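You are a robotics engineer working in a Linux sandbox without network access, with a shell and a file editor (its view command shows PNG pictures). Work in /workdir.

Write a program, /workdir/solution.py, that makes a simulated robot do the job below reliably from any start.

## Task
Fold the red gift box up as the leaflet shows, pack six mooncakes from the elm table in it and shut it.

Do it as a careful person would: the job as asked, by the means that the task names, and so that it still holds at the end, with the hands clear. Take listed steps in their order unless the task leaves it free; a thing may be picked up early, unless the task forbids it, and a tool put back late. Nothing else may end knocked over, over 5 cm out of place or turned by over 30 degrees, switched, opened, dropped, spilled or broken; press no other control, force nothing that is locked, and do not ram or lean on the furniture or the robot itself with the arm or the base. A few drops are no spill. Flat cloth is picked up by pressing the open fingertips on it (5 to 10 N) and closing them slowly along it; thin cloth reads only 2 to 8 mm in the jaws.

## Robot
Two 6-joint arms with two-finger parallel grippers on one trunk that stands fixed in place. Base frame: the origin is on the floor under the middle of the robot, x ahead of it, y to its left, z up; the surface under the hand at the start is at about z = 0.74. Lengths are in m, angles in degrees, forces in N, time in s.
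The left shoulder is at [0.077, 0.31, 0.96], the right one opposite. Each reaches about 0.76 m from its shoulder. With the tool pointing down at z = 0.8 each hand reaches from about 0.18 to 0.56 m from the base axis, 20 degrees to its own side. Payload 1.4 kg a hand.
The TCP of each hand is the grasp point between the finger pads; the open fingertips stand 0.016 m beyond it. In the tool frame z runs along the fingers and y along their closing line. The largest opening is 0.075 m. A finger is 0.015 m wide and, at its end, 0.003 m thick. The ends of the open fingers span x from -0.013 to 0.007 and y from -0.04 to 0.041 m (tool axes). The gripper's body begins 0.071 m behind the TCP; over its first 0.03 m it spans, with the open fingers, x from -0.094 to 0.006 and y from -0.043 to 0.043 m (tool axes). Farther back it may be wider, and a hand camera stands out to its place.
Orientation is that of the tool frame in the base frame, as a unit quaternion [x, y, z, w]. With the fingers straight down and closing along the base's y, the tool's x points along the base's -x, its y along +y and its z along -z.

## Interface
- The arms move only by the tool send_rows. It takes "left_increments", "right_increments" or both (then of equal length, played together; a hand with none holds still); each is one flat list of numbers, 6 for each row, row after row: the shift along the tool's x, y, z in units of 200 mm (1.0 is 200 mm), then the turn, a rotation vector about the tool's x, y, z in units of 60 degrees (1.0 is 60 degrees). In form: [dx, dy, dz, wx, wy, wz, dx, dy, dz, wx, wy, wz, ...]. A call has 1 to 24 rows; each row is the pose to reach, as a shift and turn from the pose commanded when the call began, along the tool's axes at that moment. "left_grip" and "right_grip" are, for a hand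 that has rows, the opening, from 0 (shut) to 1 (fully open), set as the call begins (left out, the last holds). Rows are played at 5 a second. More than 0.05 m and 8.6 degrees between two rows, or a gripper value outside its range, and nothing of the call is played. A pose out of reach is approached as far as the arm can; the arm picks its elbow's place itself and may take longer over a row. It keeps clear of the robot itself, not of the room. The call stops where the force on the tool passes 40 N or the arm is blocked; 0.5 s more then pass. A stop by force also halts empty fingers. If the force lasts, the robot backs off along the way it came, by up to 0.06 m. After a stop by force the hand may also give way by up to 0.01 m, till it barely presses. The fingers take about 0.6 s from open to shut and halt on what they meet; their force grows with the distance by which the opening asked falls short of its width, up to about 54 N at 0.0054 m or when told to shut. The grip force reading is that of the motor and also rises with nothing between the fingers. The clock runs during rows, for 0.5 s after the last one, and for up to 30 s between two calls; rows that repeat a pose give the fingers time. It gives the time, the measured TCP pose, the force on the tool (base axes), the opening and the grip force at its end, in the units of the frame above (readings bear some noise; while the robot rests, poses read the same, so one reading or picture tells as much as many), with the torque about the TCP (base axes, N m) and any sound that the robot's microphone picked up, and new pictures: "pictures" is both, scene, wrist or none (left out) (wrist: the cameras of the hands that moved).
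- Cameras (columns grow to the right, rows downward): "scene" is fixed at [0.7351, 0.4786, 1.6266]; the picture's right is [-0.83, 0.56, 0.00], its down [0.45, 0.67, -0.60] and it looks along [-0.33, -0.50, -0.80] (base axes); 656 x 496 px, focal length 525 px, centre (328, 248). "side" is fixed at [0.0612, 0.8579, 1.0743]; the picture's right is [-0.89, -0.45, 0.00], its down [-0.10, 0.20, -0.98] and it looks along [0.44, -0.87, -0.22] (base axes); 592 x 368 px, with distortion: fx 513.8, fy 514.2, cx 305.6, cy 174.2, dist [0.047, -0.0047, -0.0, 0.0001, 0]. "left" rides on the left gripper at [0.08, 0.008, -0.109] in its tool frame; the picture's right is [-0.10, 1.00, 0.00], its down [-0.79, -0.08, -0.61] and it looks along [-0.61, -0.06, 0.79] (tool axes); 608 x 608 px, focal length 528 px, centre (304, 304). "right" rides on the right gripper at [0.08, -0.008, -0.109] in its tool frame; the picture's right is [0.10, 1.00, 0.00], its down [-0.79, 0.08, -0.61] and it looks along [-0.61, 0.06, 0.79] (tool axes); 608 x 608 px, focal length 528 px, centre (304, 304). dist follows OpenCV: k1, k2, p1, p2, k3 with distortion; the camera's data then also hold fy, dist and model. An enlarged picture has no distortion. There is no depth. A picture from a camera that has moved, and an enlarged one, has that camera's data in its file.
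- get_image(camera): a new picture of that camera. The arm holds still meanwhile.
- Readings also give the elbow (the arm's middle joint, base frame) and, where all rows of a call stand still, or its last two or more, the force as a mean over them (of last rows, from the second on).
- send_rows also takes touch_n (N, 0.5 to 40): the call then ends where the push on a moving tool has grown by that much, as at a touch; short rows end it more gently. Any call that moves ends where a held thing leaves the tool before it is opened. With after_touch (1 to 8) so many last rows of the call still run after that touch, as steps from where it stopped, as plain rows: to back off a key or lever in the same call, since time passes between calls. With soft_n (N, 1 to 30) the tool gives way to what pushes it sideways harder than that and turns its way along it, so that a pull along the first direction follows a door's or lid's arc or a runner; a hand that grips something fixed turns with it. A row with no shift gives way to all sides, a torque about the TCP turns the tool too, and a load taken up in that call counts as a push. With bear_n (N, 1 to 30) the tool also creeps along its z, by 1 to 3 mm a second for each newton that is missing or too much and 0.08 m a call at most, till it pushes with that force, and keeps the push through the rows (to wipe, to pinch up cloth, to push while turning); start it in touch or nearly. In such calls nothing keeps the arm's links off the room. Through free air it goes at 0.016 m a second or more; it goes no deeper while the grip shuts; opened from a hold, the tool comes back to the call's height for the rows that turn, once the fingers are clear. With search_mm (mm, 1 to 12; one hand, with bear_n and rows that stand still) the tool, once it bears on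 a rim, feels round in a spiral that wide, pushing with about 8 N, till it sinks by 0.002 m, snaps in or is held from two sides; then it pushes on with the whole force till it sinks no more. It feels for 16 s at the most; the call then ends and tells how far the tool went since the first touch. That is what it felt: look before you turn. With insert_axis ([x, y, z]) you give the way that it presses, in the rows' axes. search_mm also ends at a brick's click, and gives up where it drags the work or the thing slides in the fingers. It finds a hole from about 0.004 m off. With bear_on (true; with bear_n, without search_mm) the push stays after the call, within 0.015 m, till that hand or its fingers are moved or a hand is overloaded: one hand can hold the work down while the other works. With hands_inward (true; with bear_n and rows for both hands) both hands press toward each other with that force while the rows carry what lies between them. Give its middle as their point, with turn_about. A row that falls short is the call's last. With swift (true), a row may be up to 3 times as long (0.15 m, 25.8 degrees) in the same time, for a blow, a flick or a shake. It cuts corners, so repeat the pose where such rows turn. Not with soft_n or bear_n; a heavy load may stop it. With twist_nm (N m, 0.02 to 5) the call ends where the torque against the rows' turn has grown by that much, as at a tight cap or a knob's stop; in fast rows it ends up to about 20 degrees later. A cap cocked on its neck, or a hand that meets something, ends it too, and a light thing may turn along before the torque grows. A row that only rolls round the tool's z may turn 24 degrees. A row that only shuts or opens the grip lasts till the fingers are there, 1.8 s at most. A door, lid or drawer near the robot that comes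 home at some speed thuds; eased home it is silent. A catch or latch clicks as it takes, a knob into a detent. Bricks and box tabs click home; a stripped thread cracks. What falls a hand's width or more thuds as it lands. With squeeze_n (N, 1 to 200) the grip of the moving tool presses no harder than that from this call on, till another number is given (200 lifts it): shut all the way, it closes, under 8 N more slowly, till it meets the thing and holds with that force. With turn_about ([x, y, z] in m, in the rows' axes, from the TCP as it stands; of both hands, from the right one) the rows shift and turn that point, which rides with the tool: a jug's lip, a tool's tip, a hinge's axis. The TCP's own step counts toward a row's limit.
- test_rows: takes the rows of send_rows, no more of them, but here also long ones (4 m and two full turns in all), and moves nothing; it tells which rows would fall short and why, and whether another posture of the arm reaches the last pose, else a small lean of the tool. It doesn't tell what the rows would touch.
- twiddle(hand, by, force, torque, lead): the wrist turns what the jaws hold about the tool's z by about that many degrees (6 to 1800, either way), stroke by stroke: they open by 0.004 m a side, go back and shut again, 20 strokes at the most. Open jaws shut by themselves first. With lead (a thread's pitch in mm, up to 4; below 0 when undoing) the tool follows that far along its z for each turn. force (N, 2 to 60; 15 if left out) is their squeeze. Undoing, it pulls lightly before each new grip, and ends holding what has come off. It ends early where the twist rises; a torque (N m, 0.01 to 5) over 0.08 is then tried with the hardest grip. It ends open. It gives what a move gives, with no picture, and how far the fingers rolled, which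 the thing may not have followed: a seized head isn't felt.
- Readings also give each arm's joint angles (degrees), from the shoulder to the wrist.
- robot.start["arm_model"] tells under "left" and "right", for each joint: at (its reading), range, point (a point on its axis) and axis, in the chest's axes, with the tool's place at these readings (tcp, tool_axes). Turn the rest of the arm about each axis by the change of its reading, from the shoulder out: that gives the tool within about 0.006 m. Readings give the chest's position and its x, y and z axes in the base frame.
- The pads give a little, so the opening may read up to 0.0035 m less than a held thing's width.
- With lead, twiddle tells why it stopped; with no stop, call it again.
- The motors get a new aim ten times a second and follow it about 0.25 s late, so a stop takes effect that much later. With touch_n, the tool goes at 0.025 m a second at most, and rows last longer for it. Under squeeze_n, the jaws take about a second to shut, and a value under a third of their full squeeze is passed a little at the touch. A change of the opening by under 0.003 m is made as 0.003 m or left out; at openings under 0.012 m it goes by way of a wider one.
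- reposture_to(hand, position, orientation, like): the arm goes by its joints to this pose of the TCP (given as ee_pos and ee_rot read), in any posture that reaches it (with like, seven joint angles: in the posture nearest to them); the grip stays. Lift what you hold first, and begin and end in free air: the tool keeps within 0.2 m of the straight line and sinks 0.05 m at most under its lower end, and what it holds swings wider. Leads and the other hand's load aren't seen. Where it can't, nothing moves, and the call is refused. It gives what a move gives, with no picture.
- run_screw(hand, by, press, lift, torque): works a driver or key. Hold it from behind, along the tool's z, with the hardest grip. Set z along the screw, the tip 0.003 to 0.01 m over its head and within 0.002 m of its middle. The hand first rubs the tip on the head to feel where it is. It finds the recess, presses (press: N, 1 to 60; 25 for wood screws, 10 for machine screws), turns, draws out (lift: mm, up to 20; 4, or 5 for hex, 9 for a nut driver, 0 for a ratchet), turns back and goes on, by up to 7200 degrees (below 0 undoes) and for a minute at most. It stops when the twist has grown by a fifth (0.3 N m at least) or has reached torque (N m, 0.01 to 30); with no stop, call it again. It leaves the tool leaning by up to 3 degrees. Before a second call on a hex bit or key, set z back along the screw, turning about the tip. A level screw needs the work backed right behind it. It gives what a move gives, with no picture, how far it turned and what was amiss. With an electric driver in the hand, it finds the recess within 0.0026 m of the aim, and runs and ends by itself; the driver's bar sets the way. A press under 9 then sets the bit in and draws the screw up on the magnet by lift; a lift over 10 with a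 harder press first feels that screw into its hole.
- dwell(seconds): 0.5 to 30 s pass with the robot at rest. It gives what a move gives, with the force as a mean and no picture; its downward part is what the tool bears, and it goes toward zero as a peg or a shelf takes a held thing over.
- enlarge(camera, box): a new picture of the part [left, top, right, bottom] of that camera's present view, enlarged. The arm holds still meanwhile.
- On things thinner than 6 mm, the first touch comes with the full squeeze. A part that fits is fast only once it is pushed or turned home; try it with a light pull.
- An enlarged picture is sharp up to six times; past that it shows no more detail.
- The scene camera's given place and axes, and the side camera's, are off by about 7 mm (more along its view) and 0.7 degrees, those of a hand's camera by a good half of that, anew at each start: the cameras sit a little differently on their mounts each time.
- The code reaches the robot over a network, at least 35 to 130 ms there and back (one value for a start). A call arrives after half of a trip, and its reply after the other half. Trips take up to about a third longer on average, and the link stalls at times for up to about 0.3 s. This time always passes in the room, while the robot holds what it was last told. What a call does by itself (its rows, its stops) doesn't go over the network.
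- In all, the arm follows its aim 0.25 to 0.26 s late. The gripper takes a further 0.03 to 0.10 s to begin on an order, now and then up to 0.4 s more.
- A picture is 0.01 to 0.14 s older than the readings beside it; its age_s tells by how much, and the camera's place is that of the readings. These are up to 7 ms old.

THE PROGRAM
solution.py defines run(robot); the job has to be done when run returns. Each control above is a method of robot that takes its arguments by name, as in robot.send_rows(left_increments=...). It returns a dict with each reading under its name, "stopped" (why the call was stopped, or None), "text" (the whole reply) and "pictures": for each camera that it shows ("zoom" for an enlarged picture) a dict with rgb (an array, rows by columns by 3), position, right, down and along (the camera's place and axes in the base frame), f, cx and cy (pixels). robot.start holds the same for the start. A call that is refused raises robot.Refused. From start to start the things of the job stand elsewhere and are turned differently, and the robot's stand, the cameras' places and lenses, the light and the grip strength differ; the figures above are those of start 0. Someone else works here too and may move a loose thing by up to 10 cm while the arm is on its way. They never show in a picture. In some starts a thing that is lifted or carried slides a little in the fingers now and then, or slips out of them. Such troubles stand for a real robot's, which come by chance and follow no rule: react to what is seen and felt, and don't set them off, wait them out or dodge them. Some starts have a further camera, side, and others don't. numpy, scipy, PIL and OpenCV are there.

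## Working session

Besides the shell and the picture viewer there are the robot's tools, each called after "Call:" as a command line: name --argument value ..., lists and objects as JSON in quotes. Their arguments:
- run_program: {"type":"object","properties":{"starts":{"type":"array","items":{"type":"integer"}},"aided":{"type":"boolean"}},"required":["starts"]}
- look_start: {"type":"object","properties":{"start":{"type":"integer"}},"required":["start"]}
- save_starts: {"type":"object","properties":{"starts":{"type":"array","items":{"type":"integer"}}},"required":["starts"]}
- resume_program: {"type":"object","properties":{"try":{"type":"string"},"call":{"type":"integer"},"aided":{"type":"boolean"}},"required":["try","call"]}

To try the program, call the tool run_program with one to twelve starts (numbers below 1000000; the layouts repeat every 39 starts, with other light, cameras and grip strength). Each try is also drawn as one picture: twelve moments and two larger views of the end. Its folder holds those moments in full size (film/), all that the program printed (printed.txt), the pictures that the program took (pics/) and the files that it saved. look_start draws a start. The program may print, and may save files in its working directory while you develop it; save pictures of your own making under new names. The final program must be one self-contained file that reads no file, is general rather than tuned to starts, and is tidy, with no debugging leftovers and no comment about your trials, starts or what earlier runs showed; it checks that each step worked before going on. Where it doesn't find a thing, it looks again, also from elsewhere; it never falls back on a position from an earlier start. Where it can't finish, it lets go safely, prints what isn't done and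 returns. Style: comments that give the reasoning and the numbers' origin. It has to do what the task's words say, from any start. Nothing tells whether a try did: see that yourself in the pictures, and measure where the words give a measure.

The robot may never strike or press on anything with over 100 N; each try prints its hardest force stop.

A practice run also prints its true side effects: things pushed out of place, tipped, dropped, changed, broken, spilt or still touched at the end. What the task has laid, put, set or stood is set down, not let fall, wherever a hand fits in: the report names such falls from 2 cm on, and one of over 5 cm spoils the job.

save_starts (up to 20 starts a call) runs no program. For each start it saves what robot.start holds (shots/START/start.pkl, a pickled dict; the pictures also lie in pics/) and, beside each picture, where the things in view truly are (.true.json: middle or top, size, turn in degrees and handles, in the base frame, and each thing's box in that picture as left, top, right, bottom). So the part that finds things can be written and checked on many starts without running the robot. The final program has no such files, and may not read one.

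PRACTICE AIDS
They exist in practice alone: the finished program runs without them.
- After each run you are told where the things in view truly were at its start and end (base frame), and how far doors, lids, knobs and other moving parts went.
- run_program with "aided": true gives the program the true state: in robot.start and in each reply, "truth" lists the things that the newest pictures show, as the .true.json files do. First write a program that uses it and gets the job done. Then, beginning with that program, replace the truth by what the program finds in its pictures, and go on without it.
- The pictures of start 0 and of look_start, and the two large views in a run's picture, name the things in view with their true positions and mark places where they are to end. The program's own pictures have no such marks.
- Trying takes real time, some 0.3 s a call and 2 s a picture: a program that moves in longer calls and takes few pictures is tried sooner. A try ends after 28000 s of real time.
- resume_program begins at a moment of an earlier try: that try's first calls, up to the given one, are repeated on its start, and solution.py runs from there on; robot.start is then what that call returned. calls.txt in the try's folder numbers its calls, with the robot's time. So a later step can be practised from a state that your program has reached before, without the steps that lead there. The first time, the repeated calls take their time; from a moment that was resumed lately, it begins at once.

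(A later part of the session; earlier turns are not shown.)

```bash
cd /workdir; cat dev/x.sh dev/y.sh dev/last.sh; cat dev/core.py dev/model.py dev/shape.py
```

```text
#!/bin/bash
# x.sh experiment.py [checkpoint.pkl] -> solution.py
cd /workdir
if [ -n "$2" ]; then python3 -c "print('SAVED=',open('$2','rb').read())" > /tmp/saved.py; else echo "SAVED=None" > /tmp/saved.py; fi
dev/mk.sh dev/core.py dev/model.py dev/shape.py dev/vis.py dev/est.py dev/flat.py /tmp/saved.py dev/rig0.py dev/rig1.py dev/rig2.py $1
#!/bin/bash
# y.sh experiment.py runNumber call
cd /workdir
python3 - "$2" "$3" <<'P'
import sys,glob,pickle,re
d=glob.glob('runs/%03d_*'%int(sys.argv[1]))[0]; n=int(sys.argv[2])
cps=glob.glob(d+'/cp_*.pkl')
if cps: cp=pickle.load(open(cps[0],'rb'))
else: cp=pickle.loads(eval(re.search(r'^SAVED= ?(.*)$',open(d+'/solution.py').read(),re.M).group(1)))
e=[e for e in pickle.load(open(d+'/log.pkl','rb')) if e['n']==n][0]
cp['h']=e['cmd']; cp['n']=n
cp.update({k:e[k] for k in('B','rest','now') if k in e})
pickle.dump(cp,open('/tmp/cp.pkl','wb')); print(d)
P
dev/x.sh "$1" /tmp/cp.pkl
#!/bin/bash
# show out.txt of the newest run and a montage of its pictures matching pattern $1
cd /workdir; d=$(ls -d runs/* | sort -V | tail -1); echo $d; cat $d/out.txt | sed 's/np.float64//g' | cut -c1-220; tail -5 $d/printed.txt
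rm -f view/a.png; f=$(ls $d/pics/*.png | grep -v /000_ | grep -E "${1:-.}")
[ -n "$f" ] && python3 dev/mont.py view/a.png ${2:-4} ${3:-480} $f
import copy
import functools
import itertools

import numpy as np
import cv2
from scipy.optimize import least_squares
from scipy.spatial.distance import cdist
from scipy.spatial.transform import Rotation

X, Y, Z = np.eye(3)
SIDES = ("left", "right")


def unit(v):
    v = np.asarray(v, float)
    return v / np.linalg.norm(v)


def rot(vector):
    """Rotation matrix of a rotation vector in radians."""
    return cv2.Rodrigues(np.asarray(vector, float))[0]


def turn(axis, degrees):
    return rot(unit(axis) * np.radians(degrees))


def rotvec(matrix):
    return Rotation.from_matrix(matrix).as_rotvec()


def pose(rotation=None, position=(0, 0, 0)):
    T = np.eye(4)
    if rotation is not None:
        T[:3, :3] = rotation
    T[:3, 3] = position
    return T


def inverse(T):
    return pose(T[:3, :3].T, -T[:3, :3].T @ T[:3, 3])


def apply(T, points):
    return np.asarray(points, float) @ T[:3, :3].T + T[:3, 3]


def about(point, rotation):
    """The motion that turns about a point."""
    point = np.asarray(point, float)
    return pose(rotation, point - rotation @ point)


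def nudge(six):
    return pose(rot(six[3:6]), six[:3])


def blend(A, B, share):
    R = A[:3, :3] @ rot(share * rotvec(A[:3, :3].T @ B[:3, :3]))
    return pose(R, A[:3, 3] + share * (B[:3, 3] - A[:3, 3]))


def gap(A, B):
    """Distance in metres and angle in degrees between two poses."""
    return (np.linalg.norm(A[:3, 3] - B[:3, 3]),
            np.degrees(np.linalg.norm(rotvec(A[:3, :3].T @ B[:3, :3]))))


def aim(along, camera_side):
    """Tool axes with the fingers along a direction and the tool's x (the camera) toward a side."""
    z = unit(along)
    x = unit(np.asarray(camera_side, float) - z * np.dot(camera_side, z))
    return np.column_stack([x, np.cross(z, x), z])


def angle_about(a, b, axis):
    return np.degrees(np.arctan2(np.dot(np.cross(a, b), axis),
                                 np.dot(a, b) - np.dot(a, axis) * np.dot(b, axis)))


class Chain:
    """The six joints of an arm, from robot.start["arm_model"]."""

    def __init__(self, model, chest):
        used = [0, 1, 3, 4, 5, 6]
        self.used = used
        self.at = np.array(model["at"])[used]
        self.range = np.array(model["range"])[used]
        self.point = apply(chest, np.array(model["point"])[used])
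        self.axis = np.array([unit(chest[:3, :3] @ model["axis"][k]) for k in used])
        axes = Rotation.from_matrix(np.array(model["tool_axes"]).T).as_matrix()
        self.tool = chest @ pose(axes, model["tcp"])
        p, a = self.point, self.axis
        # The last two axes meet in the wrist point, which makes the inverse a closed form.
        self.wrist = p[5] + a[5] * np.dot(p[4] - p[5], a[5])
        self.wrist_in_tool = apply(inverse(self.tool), self.wrist)

    def frames(self, q):
        T, out = np.eye(4), []
        for point, axis, angle in zip(self.point, self.axis, np.radians(q - self.at)):
            T = T @ about(point, rot(axis * angle))
            out.append(T)
        return out

    def forward(self, q):
        return self.frames(q)[-1] @ self.tool

    def lines(self, q):
        """Points on the joints' axes and their directions at these angles."""
        frames = self.frames(q)
        return (np.array([apply(F, p) for F, p in zip(frames, self.point)]),
                np.array([F[:3, :3] @ a for F, a in zip(frames, self.axis)]))

    def weight_torques(self, q):
        """What each joint carries (N m), for the link masses of a light arm of this size."""
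        p, a = self.lines(q)
        T = self.forward(q)
        centres = np.array([(p[1] + p[2]) / 2, (p[2] + p[3]) / 2, (p[3] + p[4]) / 2,
                            apply(T, self.wrist_in_tool), apply(T, [-0.044, 0, -0.09])])
        weights = -9.81 * np.outer([1.5, 1.0, 0.5, 0.4, 0.75], Z)
        return np.array([0.0] + [np.cross(centres[j - 1:] - p[j], weights[j - 1:]).sum(0) @ a[j]
                                 for j in range(1, 6)])

    def joints(self, T):
        """Joint angles (elbow up) for a tool pose, or None beyond the arm's length."""
        p, a = self.point, self.axis
        wrist = apply(T, self.wrist_in_tool)
        q = np.zeros(6)
        q[0] = angle_about(self.wrist - p[0], wrist - p[0], a[0])
        back = about(p[0], turn(a[0], -q[0]))
        T, wrist, n = back @ T, apply(back, wrist), a[1]
        link = T[:3, 2] - n * np.dot(T[:3, 2], n)
        if np.linalg.norm(link) < 1e-3:
            return None
        pitch = angle_about(self.wrist - p[3], link, n)
        reach = wrist - turn(n, pitch) @ (self.wrist - p[3]) - p[1]
        upper, fore = p[2] - p[1], p[3] - p[2]
        lu, lf, d = (np.linalg.norm(np.cross(v, n)) for v in (upper, fore, reach))
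        bend = (d * d - lu * lu - lf * lf) / (2 * lu * lf)
        if abs(bend) > 1:
            return None
        elbow = np.degrees(np.arccos(bend)) - angle_about(upper, fore, n)
        q[1] = angle_about(upper + turn(n, elbow) @ fore, reach, n)
        q[2] = elbow * np.sign(np.dot(a[2], n))
        q[3] = (pitch - q[1] - elbow) * np.sign(np.dot(a[3], n))
        R = turn(n, -pitch) @ T[:3, :3]
        q[4] = angle_about(self.tool[:3, 2], R[:, 2], a[4])
        q[5] = angle_about(self.tool[:3, 0], turn(a[4], -q[4]) @ R[:, 0], a[5])
        middle = self.range.mean(1)
        return (self.at + q - middle + 180) % 360 - 180 + middle

    def margin(self, T):
        """Degrees left to the nearest joint limit; negative where the pose is out of reach."""
        q = self.joints(T)
        if q is None:
            return -90.0
        return float(min((q - self.range[:, 0]).min(), (self.range[:, 1] - q).min()))


class View:
    """A picture with its pinhole model; T is the camera's pose (x right, y down, z along)."""

    def __init__(self, data):
        self.rgb = data.get("rgb")
        self.f, self.centre = data["f"], np.array([data["cx"], data["cy"]], float)
        axes = np.column_stack([data["right"], data["down"], data["along"]])
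        self.T = pose(Rotation.from_matrix(axes).as_matrix(), data["position"])

    def project(self, points, T=None):
        local = apply(inverse(self.T if T is None else T), points)
        # Pixel centres lie at whole numbers in the array, at halves in the camera's data.
        return self.f * local[..., :2] / np.maximum(local[..., 2:], 1e-3) + self.centre - 0.5

    def rays(self, pixels, T=None):
        flat = (np.asarray(pixels, float) + 0.5 - self.centre) / self.f
        local = np.concatenate([flat, np.ones_like(flat[..., :1])], -1)
        return local @ (self.T if T is None else T)[:3, :3].T

    def on_level(self, pixels, height, T=None):
        T = self.T if T is None else T
        rays = self.rays(pixels, T)
        return T[:3, 3] + rays * (height - T[2, 3]) / rays[..., 2:]


# ---------------------------------------------------------------------------------------------
# The carton. Box frame: origin on the table under the middle of the floor panel, y toward the
# lid, z up. Outlines are the die line of the flat blank in mm; creases lie in the card's
# middle plane.

MM = 0.001
CARD = 2.7 * MM


def mirrored(half):
    return list(half) + [(-x, y) for x, y in half[::-1]]


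def die_line():
    """name: (parent, point on the crease, crease axis that folds the panel up, outline)."""
    panels = {
        "floor": (None, (0, 0), X, mirrored([(96.4, -74.1), (96.4, 74.2)])),
        "front": ("floor", (0, -74.1), -X, mirrored([(97.9, -115.2), (97.9, -74.1)])),
        "rim": ("front", (0, -115.2), -X, mirrored([(94.1, -121.9), (94.1, -115.2)])),
        "inner": ("rim", (0, -121.9), -X, mirrored([(90.9, -162), (94.1, -121.9)])),
        "back": ("floor", (0, 74.2), X, mirrored([(96.4, 74.2), (96.4, 115.2)])),
        "lid": ("back", (0, 115.2), X, mirrored([(92.5, 115.2), (92.5, 253.1)])),
        "flap": ("lid", (0, 253.1), X, mirrored([(87, 253.1), (75.5, 285.6)])),
    }
    halves = {
        "side": ("floor", (96.4, 0), -Y, [(96.4, -70.7), (137.5, -70.7), (137.5, 70.7), (96.4, 70.7)]),
        "front ear": ("side", (118, -70.7), -X,
                      [(100, -70.7), (100, -124.8), (125.7, -124.8), (135.6, -104.8), (135.6, -70.7)]),
        "back ear": ("side", (118, 70.7), X,
                     [(100, 70.7), (135.6, 70.7), (135.6, 98.9), (125.6, 118.8), (100, 118.8)]),
        "wing": ("lid", (92.2, 184), -Y, [(92.2, 121.1), (96.9, 122.1), (101.9, 124.4), (110.7, 132.9),
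                                          (117.9, 143.5), (125, 157.4), (125, 233.5), (92.2, 245.9)]),
    }
    for name, (parent, (x, y), axis, outline) in halves.items():
        for s in (1, -1):
            panels[name, s] = ((parent, s) if parent in halves else parent, (s * x, y), axis * [1, s, 1],
                               [(s * a, b) for a, b in outline[::s]])
    return {name: (parent, np.array([*point, 1.35]) * MM, axis, np.array(outline) * MM)
            for name, (parent, point, axis, outline) in panels.items()}


PANELS = die_line()
NAMES = list(PANELS)
CREASES = NAMES[1:]


def lineage(name):
    """The creases between a panel and the floor."""
    return [] if name == "floor" else [name] + lineage(PANELS[name][0])


def fold(angles):
    """Each panel's motion from its place in the flat blank, for crease angles in degrees."""
    out = {"floor": np.eye(4)}
    for name in CREASES:
        parent, point, axis, _ = PANELS[name]
        out[name] = out[parent] @ about(point, turn(axis, angles.get(name, 0.0)))
    return out


def cut_edges(spacing=3 * MM):
    """Points along the cut edges of the flat blank: place, outward normal, panel number."""
    def covered(p):
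        return any(cv2.pointPolygonTest((o / MM).astype(np.float32), tuple(p / MM), False) >= 0
                   for *_, o in PANELS.values())

    def tab(name, p):
        return name == "inner" and p[1] < -161 * MM and 34 * MM < abs(p[0]) < 72 * MM

    lines = [(name, a, b) for name, (*_, o) in PANELS.items() for a, b in zip(o, np.roll(o, -1, 0))]
    rows = []
    for name, a, b in lines:
        count = int(np.linalg.norm(b - a) / spacing)
        normal = unit([b[1] - a[1], a[0] - b[0]])
        for share in (np.arange(count) + 0.5) / max(count, 1):
            p = a + share * (b - a)
            if not covered(p + 2 * MM * normal) and not tab(name, p):
                rows.append([*p, *normal, NAMES.index(name)])
    for s in (1, -1):
        for x in s * np.arange(39, 69, 3) * MM:
            rows += [[x, -164.9 * MM, 0, -1, NAMES.index("inner")],
                     [x, -65.9 * MM, 0, -1, 0], [x, -70.7 * MM, 0, 1, 0]]
    rows = np.array(rows)
    flat = np.zeros((len(rows), 1))
    return np.hstack([rows[:, :2], flat]), np.hstack([rows[:, 2:4], flat]), rows[:, 4].astype(int)


EDGE_AT, EDGE_OUT, EDGE_PANEL = cut_edges()


# ---------------------------------------------------------------------------------------------
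# The robot's shape as balls (x, y, z, radius), for choosing poses that touch nothing.

TIP = pose(None, [0, 0, 16 * MM])     # the fingertips' middle in the tool frame
JAWS = 0.075
STIFFNESS = np.array([80, 80, 80, 10, 10, 10.0])     # N m per rad: torque over command minus reading


def finger_balls():
    """One finger in the tip frame, its inner face at y = 0: a wedge that widens away from the camera."""
    balls = []
    for back in (2, 7, 13, 20, 28, 37, 47, 58, 70):
        radius = np.interp(back, [0, 26, 70], [1.5, 3.8, 11])
        heel = np.interp(back, [0, 46, 61, 70], [-6, -40, -55, -88]) + radius
        count = 2 + int((6 - radius - heel) / (radius + 5))
        balls += [(x, radius, -back, radius) for x in np.linspace(6 - radius, heel, count)]
    return np.array(balls) * MM


FINGER = finger_balls()
PALM = MM * np.array([(x, y, -96, 15) for x in (-80, -56, -32, -8) for y in (-30, -10, 10, 30)]
                     + [(-44, 0, z, 32) for z in (-125, -150, -180)]
                     + [(10, 0, -160, 12), (36, 0, -152, 12), (62, 0, -144, 12), (90, 0, -136, 22)])


def hand_balls(T, width):
    fingers = FINGER + [0, width / 2, 0, 0]
    balls = np.vstack([fingers, fingers * [1, -1, 1, 1], PALM])
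    return np.column_stack([apply(T, balls[:, :3]), balls[:, 3]])


def arm_balls(chain, q):
    """The wrist's motor, the forearm and the upper arm."""
    p, a = chain.lines(q)
    wrist = p[5] + a[5] * np.dot(p[4] - p[5], a[5])
    centres = ([wrist + 0.035 * a[4], wrist + 0.068 * a[4], (wrist + 0.05 * a[4] + p[3]) / 2]
               + [p[3] + (p[2] - p[3]) * u for u in (0, 0.2, 0.4, 0.6, 0.8, 1)]
               + [p[2] + (p[1] - p[2]) * u for u in (0.25, 0.5, 0.75)])
    return np.column_stack([centres, [0.032] * 3 + [0.04] * 9])


def coarse(balls):
    """Enough of a hand's and arm's balls to tell the distance between two arms."""
    return balls[[0, 12, 20, 26, 31, 35, 36, 48, 56, 62, 67, 71, 72, 75, 84, 87] + list(range(88, len(balls)))]


def between(a, b):
    return (cdist(a[:, :3], b[:, :3]) - a[:, 3:] - b[:, 3]).min()


def from_trunk(balls):
    """Room left to the beam and the arms' feet, as wide as the robot's own check takes them."""
    x, y, z, r = balls.T
    beam = np.hypot(np.maximum(x - 0.162, 0), np.maximum(np.maximum(0.775 - z, z - 0.858), 0))
    feet = np.sqrt((x - 0.06) ** 2 + (abs(y) - 0.3) ** 2 + np.maximum(z - 0.96, 0) ** 2) - 0.07
    return (np.minimum(beam, feet) - r).min()


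def panel_sides():
    """Each panel as eight half planes (normal x, normal y, offset)."""
    out = []
    for *_, outline in PANELS.values():
        normals = np.array([unit([b[1] - a[1], a[0] - b[0]]) for a, b in zip(outline, np.roll(outline, -1, 0))])
        out.append(np.resize(np.column_stack([normals, (normals * outline).sum(1)]), (8, 3)))
    return np.array(out)


PANEL_SIDES = panel_sides()


def from_panels(motions, balls):
    """The distance of each ball from each panel."""
    local = (balls[:, :3] - motions[:, None, :3, 3]) @ motions[:, :3, :3]
    beside = (PANEL_SIDES[..., :2] @ local[..., :2].transpose(0, 2, 1) - PANEL_SIDES[..., 2:]).max(1)
    return np.hypot(np.maximum(beside, 0), np.maximum(abs(local[..., 2] - CARD / 2) - CARD / 2, 0)) - balls[:, 3]
```

```bash
cd /workdir; cat dev/vis.py dev/est.py dev/flat.py dev/rig0.py
```

```text
# The blank in its own frame (m): origin under the middle of the floor panel, y toward the lid.
CARD = 0.0027
HALF_OUTLINE = np.array([
    (0, 285.6), (75.5, 285.6), (87, 253.1), (92.5, 253.1), (92.5, 245.9), (125, 233.5), (125, 157.4),
    (117.9, 143.5), (110.7, 132.9), (101.9, 124.4), (96.9, 122.1), (92.6, 121.1), (92.6, 115.3),
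    (96.4, 115.3), (96.4, 70.7), (99.9, 70.7), (99.9, 118.8), (125.6, 118.8), (135.6, 98.9),
    (135.6, 70.7), (137.5, 70.7), (137.5, -70.7), (135.6, -70.7), (135.6, -104.8), (125.7, -124.8),
    (100, -124.8), (100, -70.7), (97.9, -70.7), (97.9, -117), (94.1, -117), (90.9, -162),
    (70.6, -162), (69.1, -164.9), (37.4, -164.9), (35.9, -162), (0, -162)]) / 1000
HALF_SLOT = np.array([(35, -65.9), (35, -70.7), (71.5, -70.7), (71.5, -65.9), (35, -65.9)]) / 1000


def redness(rgb):
    """log(R B / G^2): about 1.2 on the card, 0 on grey, below 0 on wood and pastry."""
    c = np.log(cv2.GaussianBlur(rgb.astype(np.float32), (0, 0), 0.8) + 6)
    return c[..., 0] + c[..., 2] - 2 * c[..., 1]


def sample(image, pixels):
    p = np.asarray(pixels, np.float32)
    flat = p.reshape(-1, p.shape[-2], 2) if p.ndim > 2 else p[None]
    out = cv2.remap(image, flat[..., 0], flat[..., 1], cv2.INTER_LINEAR, borderMode=cv2.BORDER_REPLICATE)
    return out.reshape(p.shape[:-1] + image.shape[2:])


def outline_points(spacing=0.004):
    pts, out, seg = [], [], []
    k = 0
    for line in (HALF_OUTLINE, HALF_SLOT):
        for a, b in zip(line[:-1], line[1:]):
            length = np.linalg.norm(b - a)
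            n = int(length / spacing)
            d = (b - a) / length
            for s in (np.arange(n) + 0.5) / max(n, 1):
                for m in (1, -1):
                    p = a + s * (b - a)
                    pts.append((m * p[0], p[1], CARD)); out.append((-m * d[1], d[0], 0)); seg.append(k)
            k += 1
    return np.array(pts), np.array(out), np.array(seg)


def finger_apex(view, guess):
    """The pixel of a fingertip's top in a hand picture, near a guess; None where it isn't clear."""
    red = cv2.GaussianBlur(view.rgb[..., 0].astype(np.float32), (0, 0), 0.7)
    u, v = np.round(guess).astype(int)
    left, top = u - 55, v - 45
    patch = cv2.resize(red[top:v + 60, left:u + 55], None, fx=4, fy=4, interpolation=cv2.INTER_LINEAR)
    dark, bright = np.percentile(patch[-80:], 8), np.percentile(patch[:160], 10)
    if bright < 1.5 * dark + 15:
        return None
    _, labels, stats, _ = cv2.connectedComponentsWithStats((patch < (dark + bright) / 2).astype(np.uint8))
    rows, columns = np.nonzero(labels == 1 + stats[1:, cv2.CC_STAT_AREA].argmax())
    first = rows.min()
    cap = (rows >= first + 16) & (rows < first + 32)
    if first == 0 or not cap.any() or not 24 < cap.sum() / 16 < 80:
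        return None
    # The cap's area gives its top more finely than its first row does.
    height = np.count_nonzero(rows < first + 24) / (cap.sum() / 16)
    return np.array([left + (columns[cap].mean() + 0.5) / 4 - 0.5, top + (first + 24 - height) / 4 - 0.5])


# ---------------------------------------------------------------------------------------------
# What the robot knows: one Gaussian over the arms' errors, the cameras' mounts and the box.

APEX = np.array([4.8, 2.0, 16.0]) * MM   # a shut finger's top as its camera sees it, tool axes


class Belief:
    def __init__(self):
        spreads = {"scene": [0.008, 0.008, 0.015, 0.012, 0.012, 0.012],
                   "box": [0.1, 0.1, 0.0005, 0.001, 0.001, 0.5],
                   "folds": [0.002] * len(CREASES)}
        for side in SIDES:
            spreads[side, "zero"] = np.radians([0.7] * 6)
            spreads[side, "sag"] = np.radians([0, 0.04, 0.05, 0.15, 0.15, 0])
            spreads[side, "play"] = np.radians([0.15, 0.2, 0.15, 0.2, 0.25, 0.25])
            spreads[side, "mount"] = [0.004, 0.004, 0.008, 0.007, 0.007, 0.007]
        ends = np.cumsum([len(v) for v in spreads.values()])
        self.part = {k: np.arange(e - len(v), e) for (k, v), e in zip(spreads.items(), ends)}
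        self.spread = np.concatenate(list(spreads.values())) + 1e-7
        self.x = np.zeros(ends[-1])
        self.P = np.diag(self.spread ** 2)
        for side in SIDES:
            self[side, "sag"] = np.radians([0, 0.04, 0.05, 0.12, 0.1, 0])

    def __getitem__(self, key):
        return self.x[self.part[key]]

    def __setitem__(self, key, value):
        self.x[self.part[key]] = value

    def forget(self, index, spread):
        self.P[index, :] = self.P[:, index] = 0
        self.P[index, index] = np.square(spread)

    def loosen(self, index, spread):
        self.P[index, index] += np.square(spread)

    def box(self):
        b = self["box"]
        return pose(rot([b[3], b[4], 0]) @ rot(b[5] * Z), b[:3])

    def folds(self):
        return dict(zip(CREASES, np.degrees(self["folds"])))

    def crease(self, name):
        return self.part["folds"][CREASES.index(name)]

    def joint_errors(self, hand, q):
        side = hand.side
        return np.degrees(self[side, "zero"] + self[side, "play"]
                          + self[side, "sag"] * hand.chain.weight_torques(q))

    def camera(self, view):
        """A picture's true camera pose, and each unknown's effect on it as (index, v, w) twists."""
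        if view.hand is None:
            key, T, twists = "scene", view.T @ nudge(self["scene"]), []
        else:
            side, chain = view.hand.side, view.hand.chain
            key, q = (side, "mount"), view.q + self.joint_errors(view.hand, view.q)
            T = chain.forward(q) @ view.mount @ nudge(self[key])
            load = chain.weight_torques(view.q)
            twists = [(self.part[side, name][j], gain * np.cross(p, a), gain * a)
                      for j, (p, a) in enumerate(zip(*chain.lines(q)))
                      for name, gain in (("zero", 1), ("play", 1), ("sag", load[j]))]
        for k, a in enumerate(T[:3, :3].T):
            twists += [(self.part[key][k], a, 0 * a), (self.part[key][k + 3], np.cross(T[:3, 3], a), a)]
        return T, twists

    def solve(self, measure, prior, rounds=3):
        """Gauss-Newton from the present mean; measure() gives weighted residuals and slopes."""
        information = np.linalg.inv(self.P / np.outer(self.spread, self.spread))
        for _ in range(rounds):
            r, J = measure()
            J = J * self.spread
            H = information + J.T @ J
            self.x = self.x - self.spread * np.linalg.solve(H, J.T @ r + information @ ((self.x - prior) / self.spread))
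        return np.linalg.inv(H) * np.outer(self.spread, self.spread)

    def see_fingertips(self, view):
        """Tie the hand's camera to the fingers by the pixels of their open tips."""
        key = (view.hand.side, "mount")
        tips = np.array([APEX * [1, s, 1] + s * view.width / 2 * Y for s in (1, -1)])
        found = [finger_apex(view, p) for p in view.project(tips, view.mount @ nudge(self[key]))]
        if found[0] is None or found[1] is None:
            return False

        def residuals(six):
            return (view.project(tips, view.mount @ nudge(six)) - found).ravel() / 0.6

        def measure():
            J = np.zeros((4, len(self.x)))
            r = residuals(self[key])
            J[:, self.part[key]] = np.array([residuals(self[key] + 1e-6 * e) - r for e in np.eye(6)]).T / 1e-6
            return r, J

        prior = self.x.copy()
        P = self.solve(measure, prior)
        if np.abs(residuals(self[key])).max() > 2.5:
            self.x = prior
            return False
        self.P = P
        return True

    def slopes(self, view, points, panels, normals):
        """Pixels of points of the blank, and how each unknown moves them along image normals."""
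        T, twists = self.camera(view)
        B, placed = self.box(), fold(self.folds())
        motions = np.array([B @ placed[name] for name in NAMES])
        world = np.einsum("nij,nj->ni", motions[panels, :3, :3], points) + motions[panels, :3, 3]
        local = apply(inverse(T), world)
        depth = np.maximum(local[:, 2:], 1e-3)
        g = np.hstack([normals, -(normals * local[:, :2]).sum(1, keepdims=True) / depth]) * view.f / depth
        g = g @ T[:3, :3].T
        moment = np.cross(world, g)
        J = np.zeros((len(points), len(self.x)))
        for index, v, w in twists:
            J[:, index] = -(g @ v + moment @ w)
        J[:, self.part["box"]] = np.hstack([g, np.cross(world - B[:3, 3], g)])
        for name in CREASES:
            _, point, axis, _ = PANELS[name]
            M = motions[NAMES.index(name)]
            carried = np.array([name in lineage(other) for other in NAMES])[panels]
            J[:, self.crease(name)] = carried * (np.cross(world - apply(M, point), g) @ (M[:3, :3] @ axis))
        return view.project(world, T), J


def finger_mask(belief, view):
    m = np.zeros(view.rgb.shape[:2], np.uint8)
    if view.hand is not None:
        C = view.mount @ nudge(belief[view.hand.side, "mount"])
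        for s in (1, -1):
            pts = np.array([(7, -1, 18), (7, 6, 18), (-10, -1, 18), (-10, 6, 18), (8, -1, -60), (8, 28, -60), (-94, -1, -55), (-94, 28, -55)]) * MM
            pts = (pts + Y * view.width / 2) * [1, s, 1]
            cv2.fillConvexPoly(m, cv2.convexHull(view.project(pts, C).astype(np.int32)), 1)
        m[int(view.project([0.012, 0, -0.05], C)[1]):] = 1
    return m


def see_flat(belief, view, ranges=(24, 12, 8, 5, 3, 2)):
    red, mask = redness(view.rgb), finger_mask(belief, view)
    prior = belief.x.copy()
    size = np.array(view.rgb.shape[1::-1])
    pts = EDGE_AT + CARD * Z
    for reach in ranges:
        T, _ = belief.camera(view)
        placed = fold(belief.folds()); B = belief.box()
        M = np.array([B @ placed[n] for n in NAMES])[EDGE_PANEL]
        at = lambda q: view.project(np.einsum("nij,nj->ni", M[:, :3, :3], q) + M[:, :3, 3], T)
        p = at(pts); t = at(pts + np.cross(EDGE_OUT, Z) * MM) - p
        n = np.stack([-t[:, 1], t[:, 0]], 1) / np.linalg.norm(t, axis=1)[:, None]
        n *= np.sign(((at(pts + EDGE_OUT * MM) - p) * n).sum(1))[:, None]
        s = np.arange(-reach - 2, reach + 2.01, 0.5)
        px = np.clip(p[:, None] + n[:, None] * s[None, :, None], -10, 1000)
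        pr, mk = sample(red, px), sample(mask, px)
        g = (pr[:, :-8] - pr[:, 8:]) * (mk[:, :-8] == 0) * (mk[:, 8:] == 0) * (pr[:, :-8] > 0.6)
        k, val = g.argmax(1), g.max(1)
        ok = (p > 5).all(1) & (p < size - 5).all(1) & (val > 0.45) & (sample(mask, np.clip(p, -10, 1000)) == 0)
        w = np.clip(g - val[:, None] * 0.6, 0, None) * (abs(np.arange(g.shape[1])[None] - k[:, None]) < 6)
        e = (p + n * ((w * s[4:-4]).sum(1) / (w.sum(1) + 1e-9))[:, None])[ok]
        if ok.sum() < 10:
            belief.x = prior
            return 0, 9
        def measure():
            q, J = belief.slopes(view, pts[ok], EDGE_PANEL[ok], n[ok])
            r = ((q - e) * n[ok]).sum(1)
            w = 1 / (max(1.5, reach / 3) * np.sqrt(1 + (r / max(0.7, reach / 3)) ** 2))
            measure.r = r
            return r * w, J * w[:, None]
        P = belief.solve(measure, prior)
    belief.P = P
    return int(ok.sum()), float(np.median(abs(measure.r)))
import pickle
class H:
    pass
class Rig:
    def __init__(self,robot,saved=None):
        self.robot=robot; self.log=[]; self.n=0
        s=robot.start
        self.h={}
        if saved:
            saved=pickle.loads(saved); self.__dict__.update({k:v for k,v in saved.items() if k!='h'})
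            b=Belief(); b.__dict__=self.b; self.b=b
            for k,d in list(self.cams.items()): v=View.__new__(View); v.__dict__=d; self.cams[k]=v
        else:
            self.model=s['arm_model']; self.chest=pose(np.array(s['chest axes']).T,s['chest position'])
        for side in SIDES:
            h=H(); h.side=side; h.chain=Chain(self.model[side],self.chest); self.h[side]=h
        self.take(s)
        for side in SIDES:
            self.h[side].cmd=saved['h'][side] if saved else self.h[side].read.copy()
        self.out=open('out.txt','w')
    def say(self,*a):
        print(self.n,*[np.round(x,4).tolist() if isinstance(x,(np.ndarray,float,np.floating)) else x for x in a],file=self.out,flush=True)
    def checkpoint(self,name):
        d={k:v for k,v in self.__dict__.items() if k not in('robot','log','h','out','last')}
        d['h']={s:self.h[s].cmd for s in SIDES}
        d['b']=d['b'].__dict__; d['cams']={k:v.__dict__ for k,v in d['cams'].items()}; pickle.dump(d,open('cp_%s.pkl'%name,'wb')); self.say('checkpoint',name,'call',self.n)
    def take(self,r):
        self.last=r
        for side,h in self.h.items():
            if side+'_ee_pos' in r:
                h.read=pose(Rotation.from_quat(r[side+'_ee_rot']).as_matrix(),r[side+'_ee_pos'])
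                h.q=np.array(r[side+'_joint angles'])[h.chain.used]
                h.force=np.array(r.get(side+'_mean force',r[side+'_ft_force'])); h.width=r[side+'_width']; h.torque=np.array(r[side+'_wrist_torque'])
    def call(self,name,**kw):
        r=getattr(self.robot,name)(**kw); self.n+=1
        self.take(r)
        if r.get('stopped'): self.say('STOPPED',r['stopped'])
        for k in r:
            if 'sound' in k or 'heard' in k: self.say(k,r[k])
        self.log.append(dict(B=getattr(self,'B',None),rest=dict(getattr(self,'rest',{})),now=dict(getattr(self,'now',{})),n=self.n,name=name,kw=kw,r={k:v for k,v in r.items() if k!='pictures'},cmd={s:h.cmd.copy() for s,h in self.h.items()},read={s:h.read.copy() for s,h in self.h.items()},q={s:h.q.copy() for s,h in self.h.items()}))
        return r
    def dump(self):
        pickle.dump(self.log,open('log.pkl','wb'))
    def line(self,A,B,step=0.03,deg=7.0):
        d,a=gap(A,B); n=max(1,int(np.ceil(max(d/step,a/deg))))
        return [blend(A,B,(k+1)/n) for k in range(n)]
    def play(self,paths,grips=None,pictures='none',**kw):
        n=max(len(p) for p in paths.values())
        paths={s:list(p)+[p[-1]]*(n-len(p)) for s,p in paths.items()}
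        for k in range(0,n,24):
            args=dict(kw); 
            for s,p in paths.items():
                h=self.h[s]; back=inverse(h.cmd); rows=[]
                for T in p[k:k+24]:
                    D=back@T; rows+=list(D[:3,3]/0.2)+list(rotvec(D[:3,:3])/np.radians(60))
                args[s+'_increments']=[float(v) for v in rows]
                h.cmd=p[k:k+24][-1].copy()
                if grips and s in grips and k==0: args[s+'_grip']=grips[s]
            if k+24>=n and pictures!='none': args['pictures']=pictures
            r=self.call('send_rows',**args)
            if r['stopped'] or any('out of reach' in k for k in r):
                for s in paths: self.h[s].cmd=self.h[s].read.copy()
                break
        return r
    def go(self,side,*targets,step=0.03,deg=7.0,grip=None,hold=0,**kw):
        path=[];A=self.h[side].cmd
        for T in targets:
            m=self.h[side].chain.margin(T)
            if m<0: self.say('UNREACHABLE',side,T[:3,3],m)
            path+=self.line(A,T,step,deg);A=T
        return self.play({side:path+[A]*hold},None if grip is None else {side:grip},**kw)
    def radial(self,side,p,tilt=0,roll=0,lean=0):
        c=self.h[side].chain
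        u=np.array(p,float)-c.point[0];u[2]=0;u=unit(u)
        R=turn(u,lean)@aim(u*np.sin(np.radians(tilt))-Z*np.cos(np.radians(tilt)),-u)@turn(Z,roll)
        return pose(R,p)
def truth_box(r):
    for t in r['truth']:
        if t['name']=='red gift box': return pose(turn(Z,t['yaw']),[t['centre'][0],t['centre'][1],0.74])
def angles(r):
    return {t['name'][13:]:t['now'] for t in r.get('truth',[]) if 'now' in t}
```

```bash
cd /workdir; cat dev/rig1.py dev/rig2.py
```

```text
KJ=np.array([80,80,80,10,10,10.])
TIP=pose(None,[0,0,0.016])
def P(R,x,y,z): return pose(R,np.array([x,y,z])/1000)
def dirn(az,tilt):
    a,t=np.radians([az,tilt]); return np.array([np.cos(a)*np.sin(t),np.sin(a)*np.sin(t),-np.cos(t)])
def hor(az): return dirn(az,90)
class Short(Exception): pass
class Rig2(Rig):
    def view(self,cam,r=None):
        r=r or self.last; v=View(r['pictures'][cam]); v.hand=None
        if cam in SIDES:
            h=self.h[cam]; v.hand=h; v.q=h.chain.joints(h.read); v.mount=inverse(h.read)@v.T; v.width=h.width
        return v
    def fresh(self,side):
        i=self.b.part[side,'play']; self.b.x[i]=0; self.b.forget(i,self.b.spread[i])
    def calibrate(self):
        b=self.b=Belief(); B=truth_box(self.robot.start)
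        b['box']=[*B[:3,3],0,0,np.arctan2(B[1,0],B[0,0])]; b.forget(b.part['box'],[.001,.001,.0005,.001,.001,.005])
        self.B=B
        for side,sg in (('left',1),('right',-1)):
            self.go(side,self.radial(side,[0.25,0.4*sg,0.95]))
        for side,sg in (('left',1),('right',-1)):
            for (y,z,tilt,roll) in ((40-sg*110,200,15,0),(40-sg*60,170,25,50*sg),(40-sg*110,130,15,-40*sg)):
                p=apply(B,[0,y/1000,z/1000]); p[0]=min(p[0],0.42)
                self.go(side,self.radial(side,p,tilt,roll),grip=1,hold=1,pictures='wrist')
                self.fresh(side); v=self.view(side)
                self.say(side,b.see_fingertips(v),see_flat(b,v),np.degrees(b[side,'zero']).round(1),(b[side,'mount']*1000).round(1))
            self.fresh(side)
            self.go(side,self.radial(side,[0.25,0.4*sg,0.95]))
        self.B=b.box()
    def corr(self,side,T,sign):
        h=self.h[side]; q=h.chain.joints(T)
        if q is None: raise RuntimeError('unreachable %s %s'%(side,T[:3,3]))
        return h.chain.forward(q+sign*self.b.joint_errors(h,q))
    def w(self,side,T,F=(0,0,0),off=(0,0,0)):
        c=self.h[side].chain; W=self.corr(side,self.B@T@inverse(TIP),-1); q=c.joints(W); p,a=c.lines(q)
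        return c.forward(q+np.degrees(np.cross(a,apply(W,TIP[:3,3]+off)-p)@(self.B[:3,:3]@np.array(F,float))/KJ))
    def at(self,side): return inverse(self.B)@self.corr(side,self.h[side].read,1)@TIP
    def check(self,r):
        bad=[v for k,v in r.items() if 'out of reach' in k]
        if bad: self.say('SHORT',bad); self.call('get_image',camera='scene'); raise Short()
    def mv(self,side,*Ts,quiet=False,**kw):
        r=self.go(side,*[self.w(side,T) for T in Ts],**kw); self.check(r)
        if not quiet: self.rep(side,r,Ts[-1])
        return r
    def push(self,side,T,F,step=0.008,hold=1,off=(0,0,0),**kw):
        r=self.go(side,self.w(side,T,F,off),step=step,hold=hold,**kw); self.check(r); self.rep(side,r,T); return r
    def rep(self,side,r,T):
        a=self.at(side); tb=truth_box(r) if 'truth' in r else None
        self.say(side[0],(T[:3,3]*1000).round().astype(int),'err',((a-T)[:3,3]*1000).round(1),'F',(self.B[:3,:3].T@self.h[side].force).round(1),'M',(self.B[:3,:3].T@self.h[side].torque).round(2),'rot',np.degrees(rotvec(a[:3,:3]@T[:3,:3].T)).round(1),'w',round(self.h[side].width*1000,1),r.get(side+'_grasp_force'),{k:round(v) for k,v in angles(r).items() if abs(v)>0.5} or '',*(['box',((inverse(self.B)@tb)[:2,3]*1000).round().astype(int),round(angle_about(self.B[:3,0],tb[:3,0],Z)),[t['tilt'] for t in r['truth'] if t['name']=='red gift box'][0]] if tb is not None else []))
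    def zoom(self,p,half=0.12,cam='scene'):
        v=View(self.robot.start['pictures'][cam]) if cam in self.robot.start.get('pictures',{}) and not hasattr(self,'cams') else self.cams[cam]
        w=apply(self.B,np.array(p)/1000); c=v.project(w); s=half*v.f/np.linalg.norm(w-v.T[:3,3])
        return self.call('enlarge',camera=cam,box=[float(x) for x in (c[0]-s*1.3,c[1]-s,c[0]+s*1.3,c[1]+s)])
    def keepcams(self):
        self.cams={k:{a:b for a,b in v.items() if a!='rgb'} for k,v in self.robot.start['pictures'].items()}
        self.cams={k:View(v) for k,v in self.cams.items()}
def start(robot):
    g=Rig2(robot,SAVED)
    if SAVED is None: g.keepcams(); g.calibrate(); g.checkpoint('cal')
    return g
def run(robot):
    g=start(robot)
    try: work(g)
    except Short: pass
    finally: g.dump()
def both(g,paths,tag='',**kw):
    """paths: side -> list of (T,F,off) in box frame"""
    P_={}
    for s,p in paths.items():
        A=g.h[s].cmd; out=[]
        for T,F,off in p:
            W=g.w(s,T,F,off); out+=g.line(A,W,kw.get('step',0.02),6); A=W
        P_[s]=out
    kw.pop('step',None)
    hold=kw.pop('hold',0); n=max(len(p) for p in P_.values())
    for s,p in P_.items():
        if len(p)<n:
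            q=[g.h[s].cmd]+p; P_[s]=[blend(q[min(int(u),len(p)-1)],q[min(int(u),len(p)-1)+1],u-min(int(u),len(p)-1)) for u in np.linspace(0,len(p),n+1)[1:]]
        P_[s]=P_[s]+P_[s][-1:]*hold
    r=g.play(P_,**kw); g.check(r)
    o=[tag]
    for s,p in paths.items():
        a=g.at(s); T=p[-1][0]
        o+=[s[0],'err',((a-T)[:3,3]*1000).round().astype(int),'F',est_force(g,s).round().astype(int)]
    tb=truth_box(r) if 'truth' in r else None
    if tb is not None: o+=['box',((inverse(g.B)@tb)[:2,3]*1000).round().astype(int),round(angle_about(g.B[:3,0],tb[:3,0],Z))]+[(round(t['centre'][2]*1000-741),t['tilt']) for t in r['truth'] if t['name']=='red gift box']
    g.say(*o,short(angles(r)))
    return r
def short(a): return ' '.join('%s=%d'%(''.join(w[0] for w in k.split()) if ' ' in k else k,round(v)) for k,v in sorted(a.items()) if abs(v)>0.5)
def est_force(g,s):
    h=g.h[s]; c=h.chain; q=c.joints(h.read); p,a=c.lines(q); J=np.cross(a,apply(h.read,TIP[:3,3])-p)
    w=1/np.array([.5,.5,.5,.1,.1,.1]); tau=KJ*np.radians(c.joints(h.cmd)-q)
    return g.B[:3,:3].T@np.linalg.lstsq(J*w[:,None],tau*w,rcond=None)[0]


class Short(Exception):
    pass


class Key:
    """A pose of the fingertips in the box frame, and what holds there."""

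    def __init__(self, T, width=0.0, force=(0, 0, 0), at=(0, 0, 0), folds=None, touch=(), floor=np.eye(4)):
        self.T, self.width, self.folds, self.touch, self.floor = T, width, folds or {}, touch, floor
        self.force, self.at = np.array(force, float), np.array(at, float)

    def but(self, shift=(0, 0, 0), back=0.0, **changes):
        other = copy.copy(self)
        other.T = pose(None, shift) @ self.T @ pose(None, -back * Z)
        other.__dict__.update(changes)
        return other


def heading(azimuth, tilt=90):
    a, t = np.radians([azimuth, tilt])
    return np.array([np.cos(a) * np.sin(t), np.sin(a) * np.sin(t), -np.cos(t)])


def on_panel(name, along, out, up=0.0):
    """A point of the flat blank by its place along a crease, out from it and over the card's middle."""
    _, point, axis, _ = PANELS[name]
    return point + along * axis + out * np.cross(Z, axis) + up * Z


def grasp(name, along, out, slant, flip):
    """The fingers on a flat panel's faces, pointing at its crease and slanted along it."""
    axis = PANELS[name][2]
    z = turn(Z, slant) @ np.cross(axis, Z)
    return pose(np.column_stack([np.cross(flip * Z, z), flip * Z, z]), on_panel(name, along, out))


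class Cell(Rig):
    def view(self,cam,r=None):
        r=r or self.last; v=View(r['pictures'][cam]); v.hand=None
        if cam in SIDES:
            h=self.h[cam]; v.hand=h; v.q=h.chain.joints(h.read); v.mount=inverse(h.read)@v.T; v.width=h.width
        return v

    def take(self,r):
        Rig.take(self,r)
        if not hasattr(self,'now'): self.now={}
        self.now.update(true_folds(r))

    def truly(self, side, T, sign=1):
        """From the tool pose that is read to the true one, or back."""
        h = self.h[side]
        q = h.chain.joints(T)
        return None if q is None else h.chain.forward(q + sign * self.b.joint_errors(h, q))

    def at(self, side):
        return inverse(self.B) @ self.truly(side, self.h[side].read) @ TIP

    def angles_for(self, side, key, exact=True):
        """True and commanded joint angles for a key: the soft joints give its force by their lag."""
        h = self.h[side]
        W = self.B @ key.T
        q = h.chain.joints(W @ inverse(TIP))
        if q is None:
            return None, None
        command = q - self.b.joint_errors(h, q) if exact else q
        if np.any(key.force):
            p, a = h.chain.lines(q)
            torques = np.cross(a, apply(W, key.at) - p) @ self.B[:3, :3] @ key.force
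            command = command + np.degrees(torques / STIFFNESS)
        return q, command

    def balls(self, side, q, width):
        chain = self.h[side].chain
        return np.vstack([hand_balls(chain.forward(q) @ TIP, width), arm_balls(chain, q)])

    def body(self, side):
        h = self.h[side]
        return np.vstack([coarse(self.balls(side, h.chain.joints(T), h.width)) for T in (h.read, h.cmd)])

    def placed(self, folds):
        key = tuple(round({**self.rest, **folds}.get(name, 0)) for name in CREASES)
        if key not in self.cache:
            self.cache[key] = np.array(list(fold(dict(zip(CREASES, key))).values()))
        return self.cache[key]

    def room(self, side, keys, enough=-9.0, explain=False):
        """The smallest margin along these keys, 1 where all is ample, and the balls that they sweep."""
        chain, worst, swept, why = self.h[side].chain, 9.0, [], None
        for key in keys:
            q, command = self.angles_for(side, key, False)
            if q is None:
                return (-9.0, 'reach') if explain else (-9.0, None)
            both = np.array([q, command])
            spare = np.minimum(both - chain.range[:, 0], chain.range[:, 1] - both).min(0)
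            margins = {'joints': ((spare - [3, 3, 12, 3, 8, 3]) / [12, 12, 25, 12, 12, 12]).min()}
            margins['lag'] = (20.5 - abs(command - q).max()) / 4
            if min(margins.values()) > enough:
                balls = self.balls(side, q, key.width)
                aimed = self.balls(side, command, key.width) if np.any(key.force) else balls
                swept += [coarse(balls), coarse(aimed)]
                local = np.column_stack([apply(inverse(self.B), balls[:, :3]), balls[:, 3]])[:-8]
                # The fingers' ends are meant to touch; farther back an error of angle counts for more.
                back = np.linalg.norm(local[:, :3] - key.T[:3, 3], axis=1) - key.width / 2
                need = np.interp(back, [0.01, 0.1], [0.002, 0.012])
                rest = np.ones(len(local), bool)
                rest[:12] = rest[36:48] = False
                margins['trunk'] = (from_trunk(aimed[:-8]) - 0.006) / 0.02
                margins['table'] = ((local[:, 2] - local[:, 3]) / need)[rest].min()
                if len(self.things):
                    margins['things'] = between(balls[:-6], self.things) / 0.02
                spaces = from_panels(key.floor @ self.placed(key.folds), local) / need
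                for name, d in zip(NAMES, spaces):
                    margins[name] = d[2 * len(FINGER):].min() if name in key.touch else d[rest].min() if key.touch else d.min()
            if min(margins.values()) < worst:
                worst = min(margins.values()); why = min(margins, key=margins.get), keys.index(key)
            if worst < enough:
                break
        if explain: return round(worst,2), why
        return worst, np.vstack(swept) if swept else None

    def rank(self, make, grid, sides=SIDES, top=12, must=True):
        """The roomiest ways to do a step, of all that the grid of its parameters spans."""
        found, enough = [], -1.5
        for side, *values in itertools.product(sides, *grid):
            keys = make(*values)
            worst, swept = self.room(side, keys, enough)
            if worst > enough:
                found.append((min(worst, 1) + 0.1 * min(worst, 2), side, values, keys, swept))
                if len(found) > top:
                    found = sorted(found, key=lambda f: -f[0])[:top]
                    enough = max(enough, min(found[-1][0] / 1.1, 0.99))
        if not found and must: self.say('NOTHING'); raise Short()
        return sorted(found, key=lambda f: -f[0])

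    def check(self,r):
        bad=[v for k,v in r.items() if 'out of reach' in k]
        if bad: self.say('SHORT',bad); self.call('get_image',camera='scene'); raise Short()

    def joint_path(self, side, ends, step=0.03, turn_step=7.0, joint_step=20):
        """Rows through commanded joint angles."""
        h = self.h[side]
        path, q = [], h.chain.joints(h.cmd)
        for end in ends:
            probe = [h.chain.forward(q + (end - q) * u) for u in np.linspace(0, 1, 7)]
            d, a = np.max([gap(A, B) for A, B in zip(probe, probe[1:])], 0) * 6
            count = max(1, int(np.ceil(max(d / step, a / turn_step, abs(end - q).max() / joint_step))))
            path += [h.chain.forward(q + (end - q) * (k + 1) / count) for k in range(count)]
            q = end
        return path

    def do(self, side, *keys, step=0.02, turn_step=6.0, joint_step=20, grip=None, hold=0, tag=None, **options):
        ends = [self.angles_for(side, key)[1] for key in keys]
        if any(e is None for e in ends): self.say('UNREACHABLE',tag); raise Short()
        path = self.joint_path(side, ends, step, turn_step, joint_step)
        r = self.play({side: path + path[-1:] * int(hold)}, None if grip is None else {side: min(grip / JAWS, 1)}, **options)
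        self.check(r)
        if tag is not None: self.report(side, keys[-1], tag)
        return r

    def report(self, side, key, tag):
        r=self.last; tb=truth_box(r) if 'truth' in r else None
        o=[tag,side[0],'err',((self.at(side)-key.T)[:3,3]*1000).round().astype(int),'F',est_force(self,side).round().astype(int),'w',round(self.h[side].width*1000),round(r.get(side+'_grasp_force',0))]
        if tb is not None: o+=['box',((inverse(self.B)@tb)[:2,3]*1000).round().astype(int),round(angle_about(self.B[:3,0],tb[:3,0],Z))]+[(round(t['centre'][2]*1000-741),t['tilt']) for t in r['truth'] if t['name']=='red gift box']
        self.say(*o,short(angles(r)))

    def travel(self, side, key, grip=None, **options):
        """To a key through free air: straight by the joints where that is clear, else over the top."""
        h = self.h[side]
        here, other = self.at(side), self.body(SIDES[side == "left"])
        width = max(h.width, key.width)
        best = None
        for height, aside in itertools.product((0, 0.08, 0.13, 0.19, 0.25), (0, 0.12)):
            stops = [Key(T, width).but((0, 0, max(height - T[2, 3], 0))) for T in (here, key.T)]
            if aside:
                middle = (self.B @ stops[0].T)[:3, 3] / 2 + (self.B @ stops[1].T)[:3, 3] / 2
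                stops.insert(1, Key(inverse(self.B) @ self.radial(side, [min(middle[0], 0.4), 0.3 * np.sign(h.chain.point[0, 1]), max(middle[2], 0.88)]), width))
            ends = [self.angles_for(side, k)[1] for k in stops + [key]]
            stops, ends = [k for k, e in zip(stops, ends) if e is not None], [e for e in ends if e is not None]
            path = self.joint_path(side, ends, 0.02, 12)
            probes = [Key(inverse(self.B) @ self.truly(side, T) @ TIP, width) for T in path[1:-2]] or [key]
            worst, swept = self.room(side, probes)
            score = min(worst, between(swept, other) / 0.06, 0.8) - height - aside if swept is not None else -9
            if best is None or score > best[0]:
                best = score, stops, height, aside
            if score > 0.79 - height - aside:
                break
        if best[0] < 0: self.say('TIGHT TRAVEL',side,best[0],best[2:])
        return self.do(side, *best[1], key, step=0.04, turn_step=7.5, grip=key.width if grip is None else grip, **options)

    def park(self, side):
        sign = np.sign(self.h[side].chain.point[0, 1])
        self.travel(side, Key(inverse(self.B) @ self.radial(side, [0.3, 0.36 * sign, 0.93]), self.h[side].width))

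    def sync(self, *cams):
        for cam in cams or ('scene',):
            r = self.call('get_image', camera=cam)
            if truth_box(r) is not None: self.B = truth_box(r)
        self.rest.update(self.now); self.say('sync',self.B[:2,3],round(np.degrees(np.arctan2(self.B[1,0],self.B[0,0]))),' '.join('%s=%d'%(ABBR[k],round(v)) for k,v in self.rest.items() if abs(v)>0.5))

    def zoom(self,p=(0,0,0),half=0.16,cam='scene'):
        v=self.cams[cam]; w=apply(self.B,np.array(p)/1000); c=v.project(w); s=half*v.f/np.linalg.norm(w-v.T[:3,3])
        return self.call('enlarge',camera=cam,box=[float(x) for x in (max(c[0]-s*1.3,0),max(c[1]-s,0),min(c[0]+s*1.3,2*v.centre[0]),min(c[1]+s,2*v.centre[1]))])

    calibrate=Rig2.calibrate; fresh=Rig2.fresh; keepcams=Rig2.keepcams

TRUE={'front wall':'front','wall top':'rim','inner wall':'inner','back wall':'back','lid':'lid','lid flap':'flap'}
for n_,s_ in (('right',1),('left',-1)): TRUE.update({n_+' side':('side',s_),n_+' front ear':('front ear',s_),n_+' back ear':('back ear',s_),n_+' lid wing':('wing',s_)})
ABBR={v:(''.join(w[0] for w in k.split()) if ' ' in k else k) for k,v in TRUE.items()}
def true_folds(r): return {TRUE[k]:v for k,v in angles(r).items()}
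def run(robot):
    g=Cell(robot,SAVED); g.cache={}
    if SAVED is None: g.keepcams(); g.calibrate()
    if not hasattr(g,'rest'): g.rest={}
    if not hasattr(g,'things'): g.things=np.zeros((0,4))
    if SAVED is None:
        g.things=np.array([[*t['centre'],0.027] for t in robot.start['truth'] if t['name']=='mooncake']); g.checkpoint('cal')
    import time; t0=time.time()
    try: work(g)
    except Short: pass
    finally: g.say('real',round(time.time()-t0),'cpu',round(time.process_time())); g.cache={}; g.checkpoint('end'); g.dump()
```

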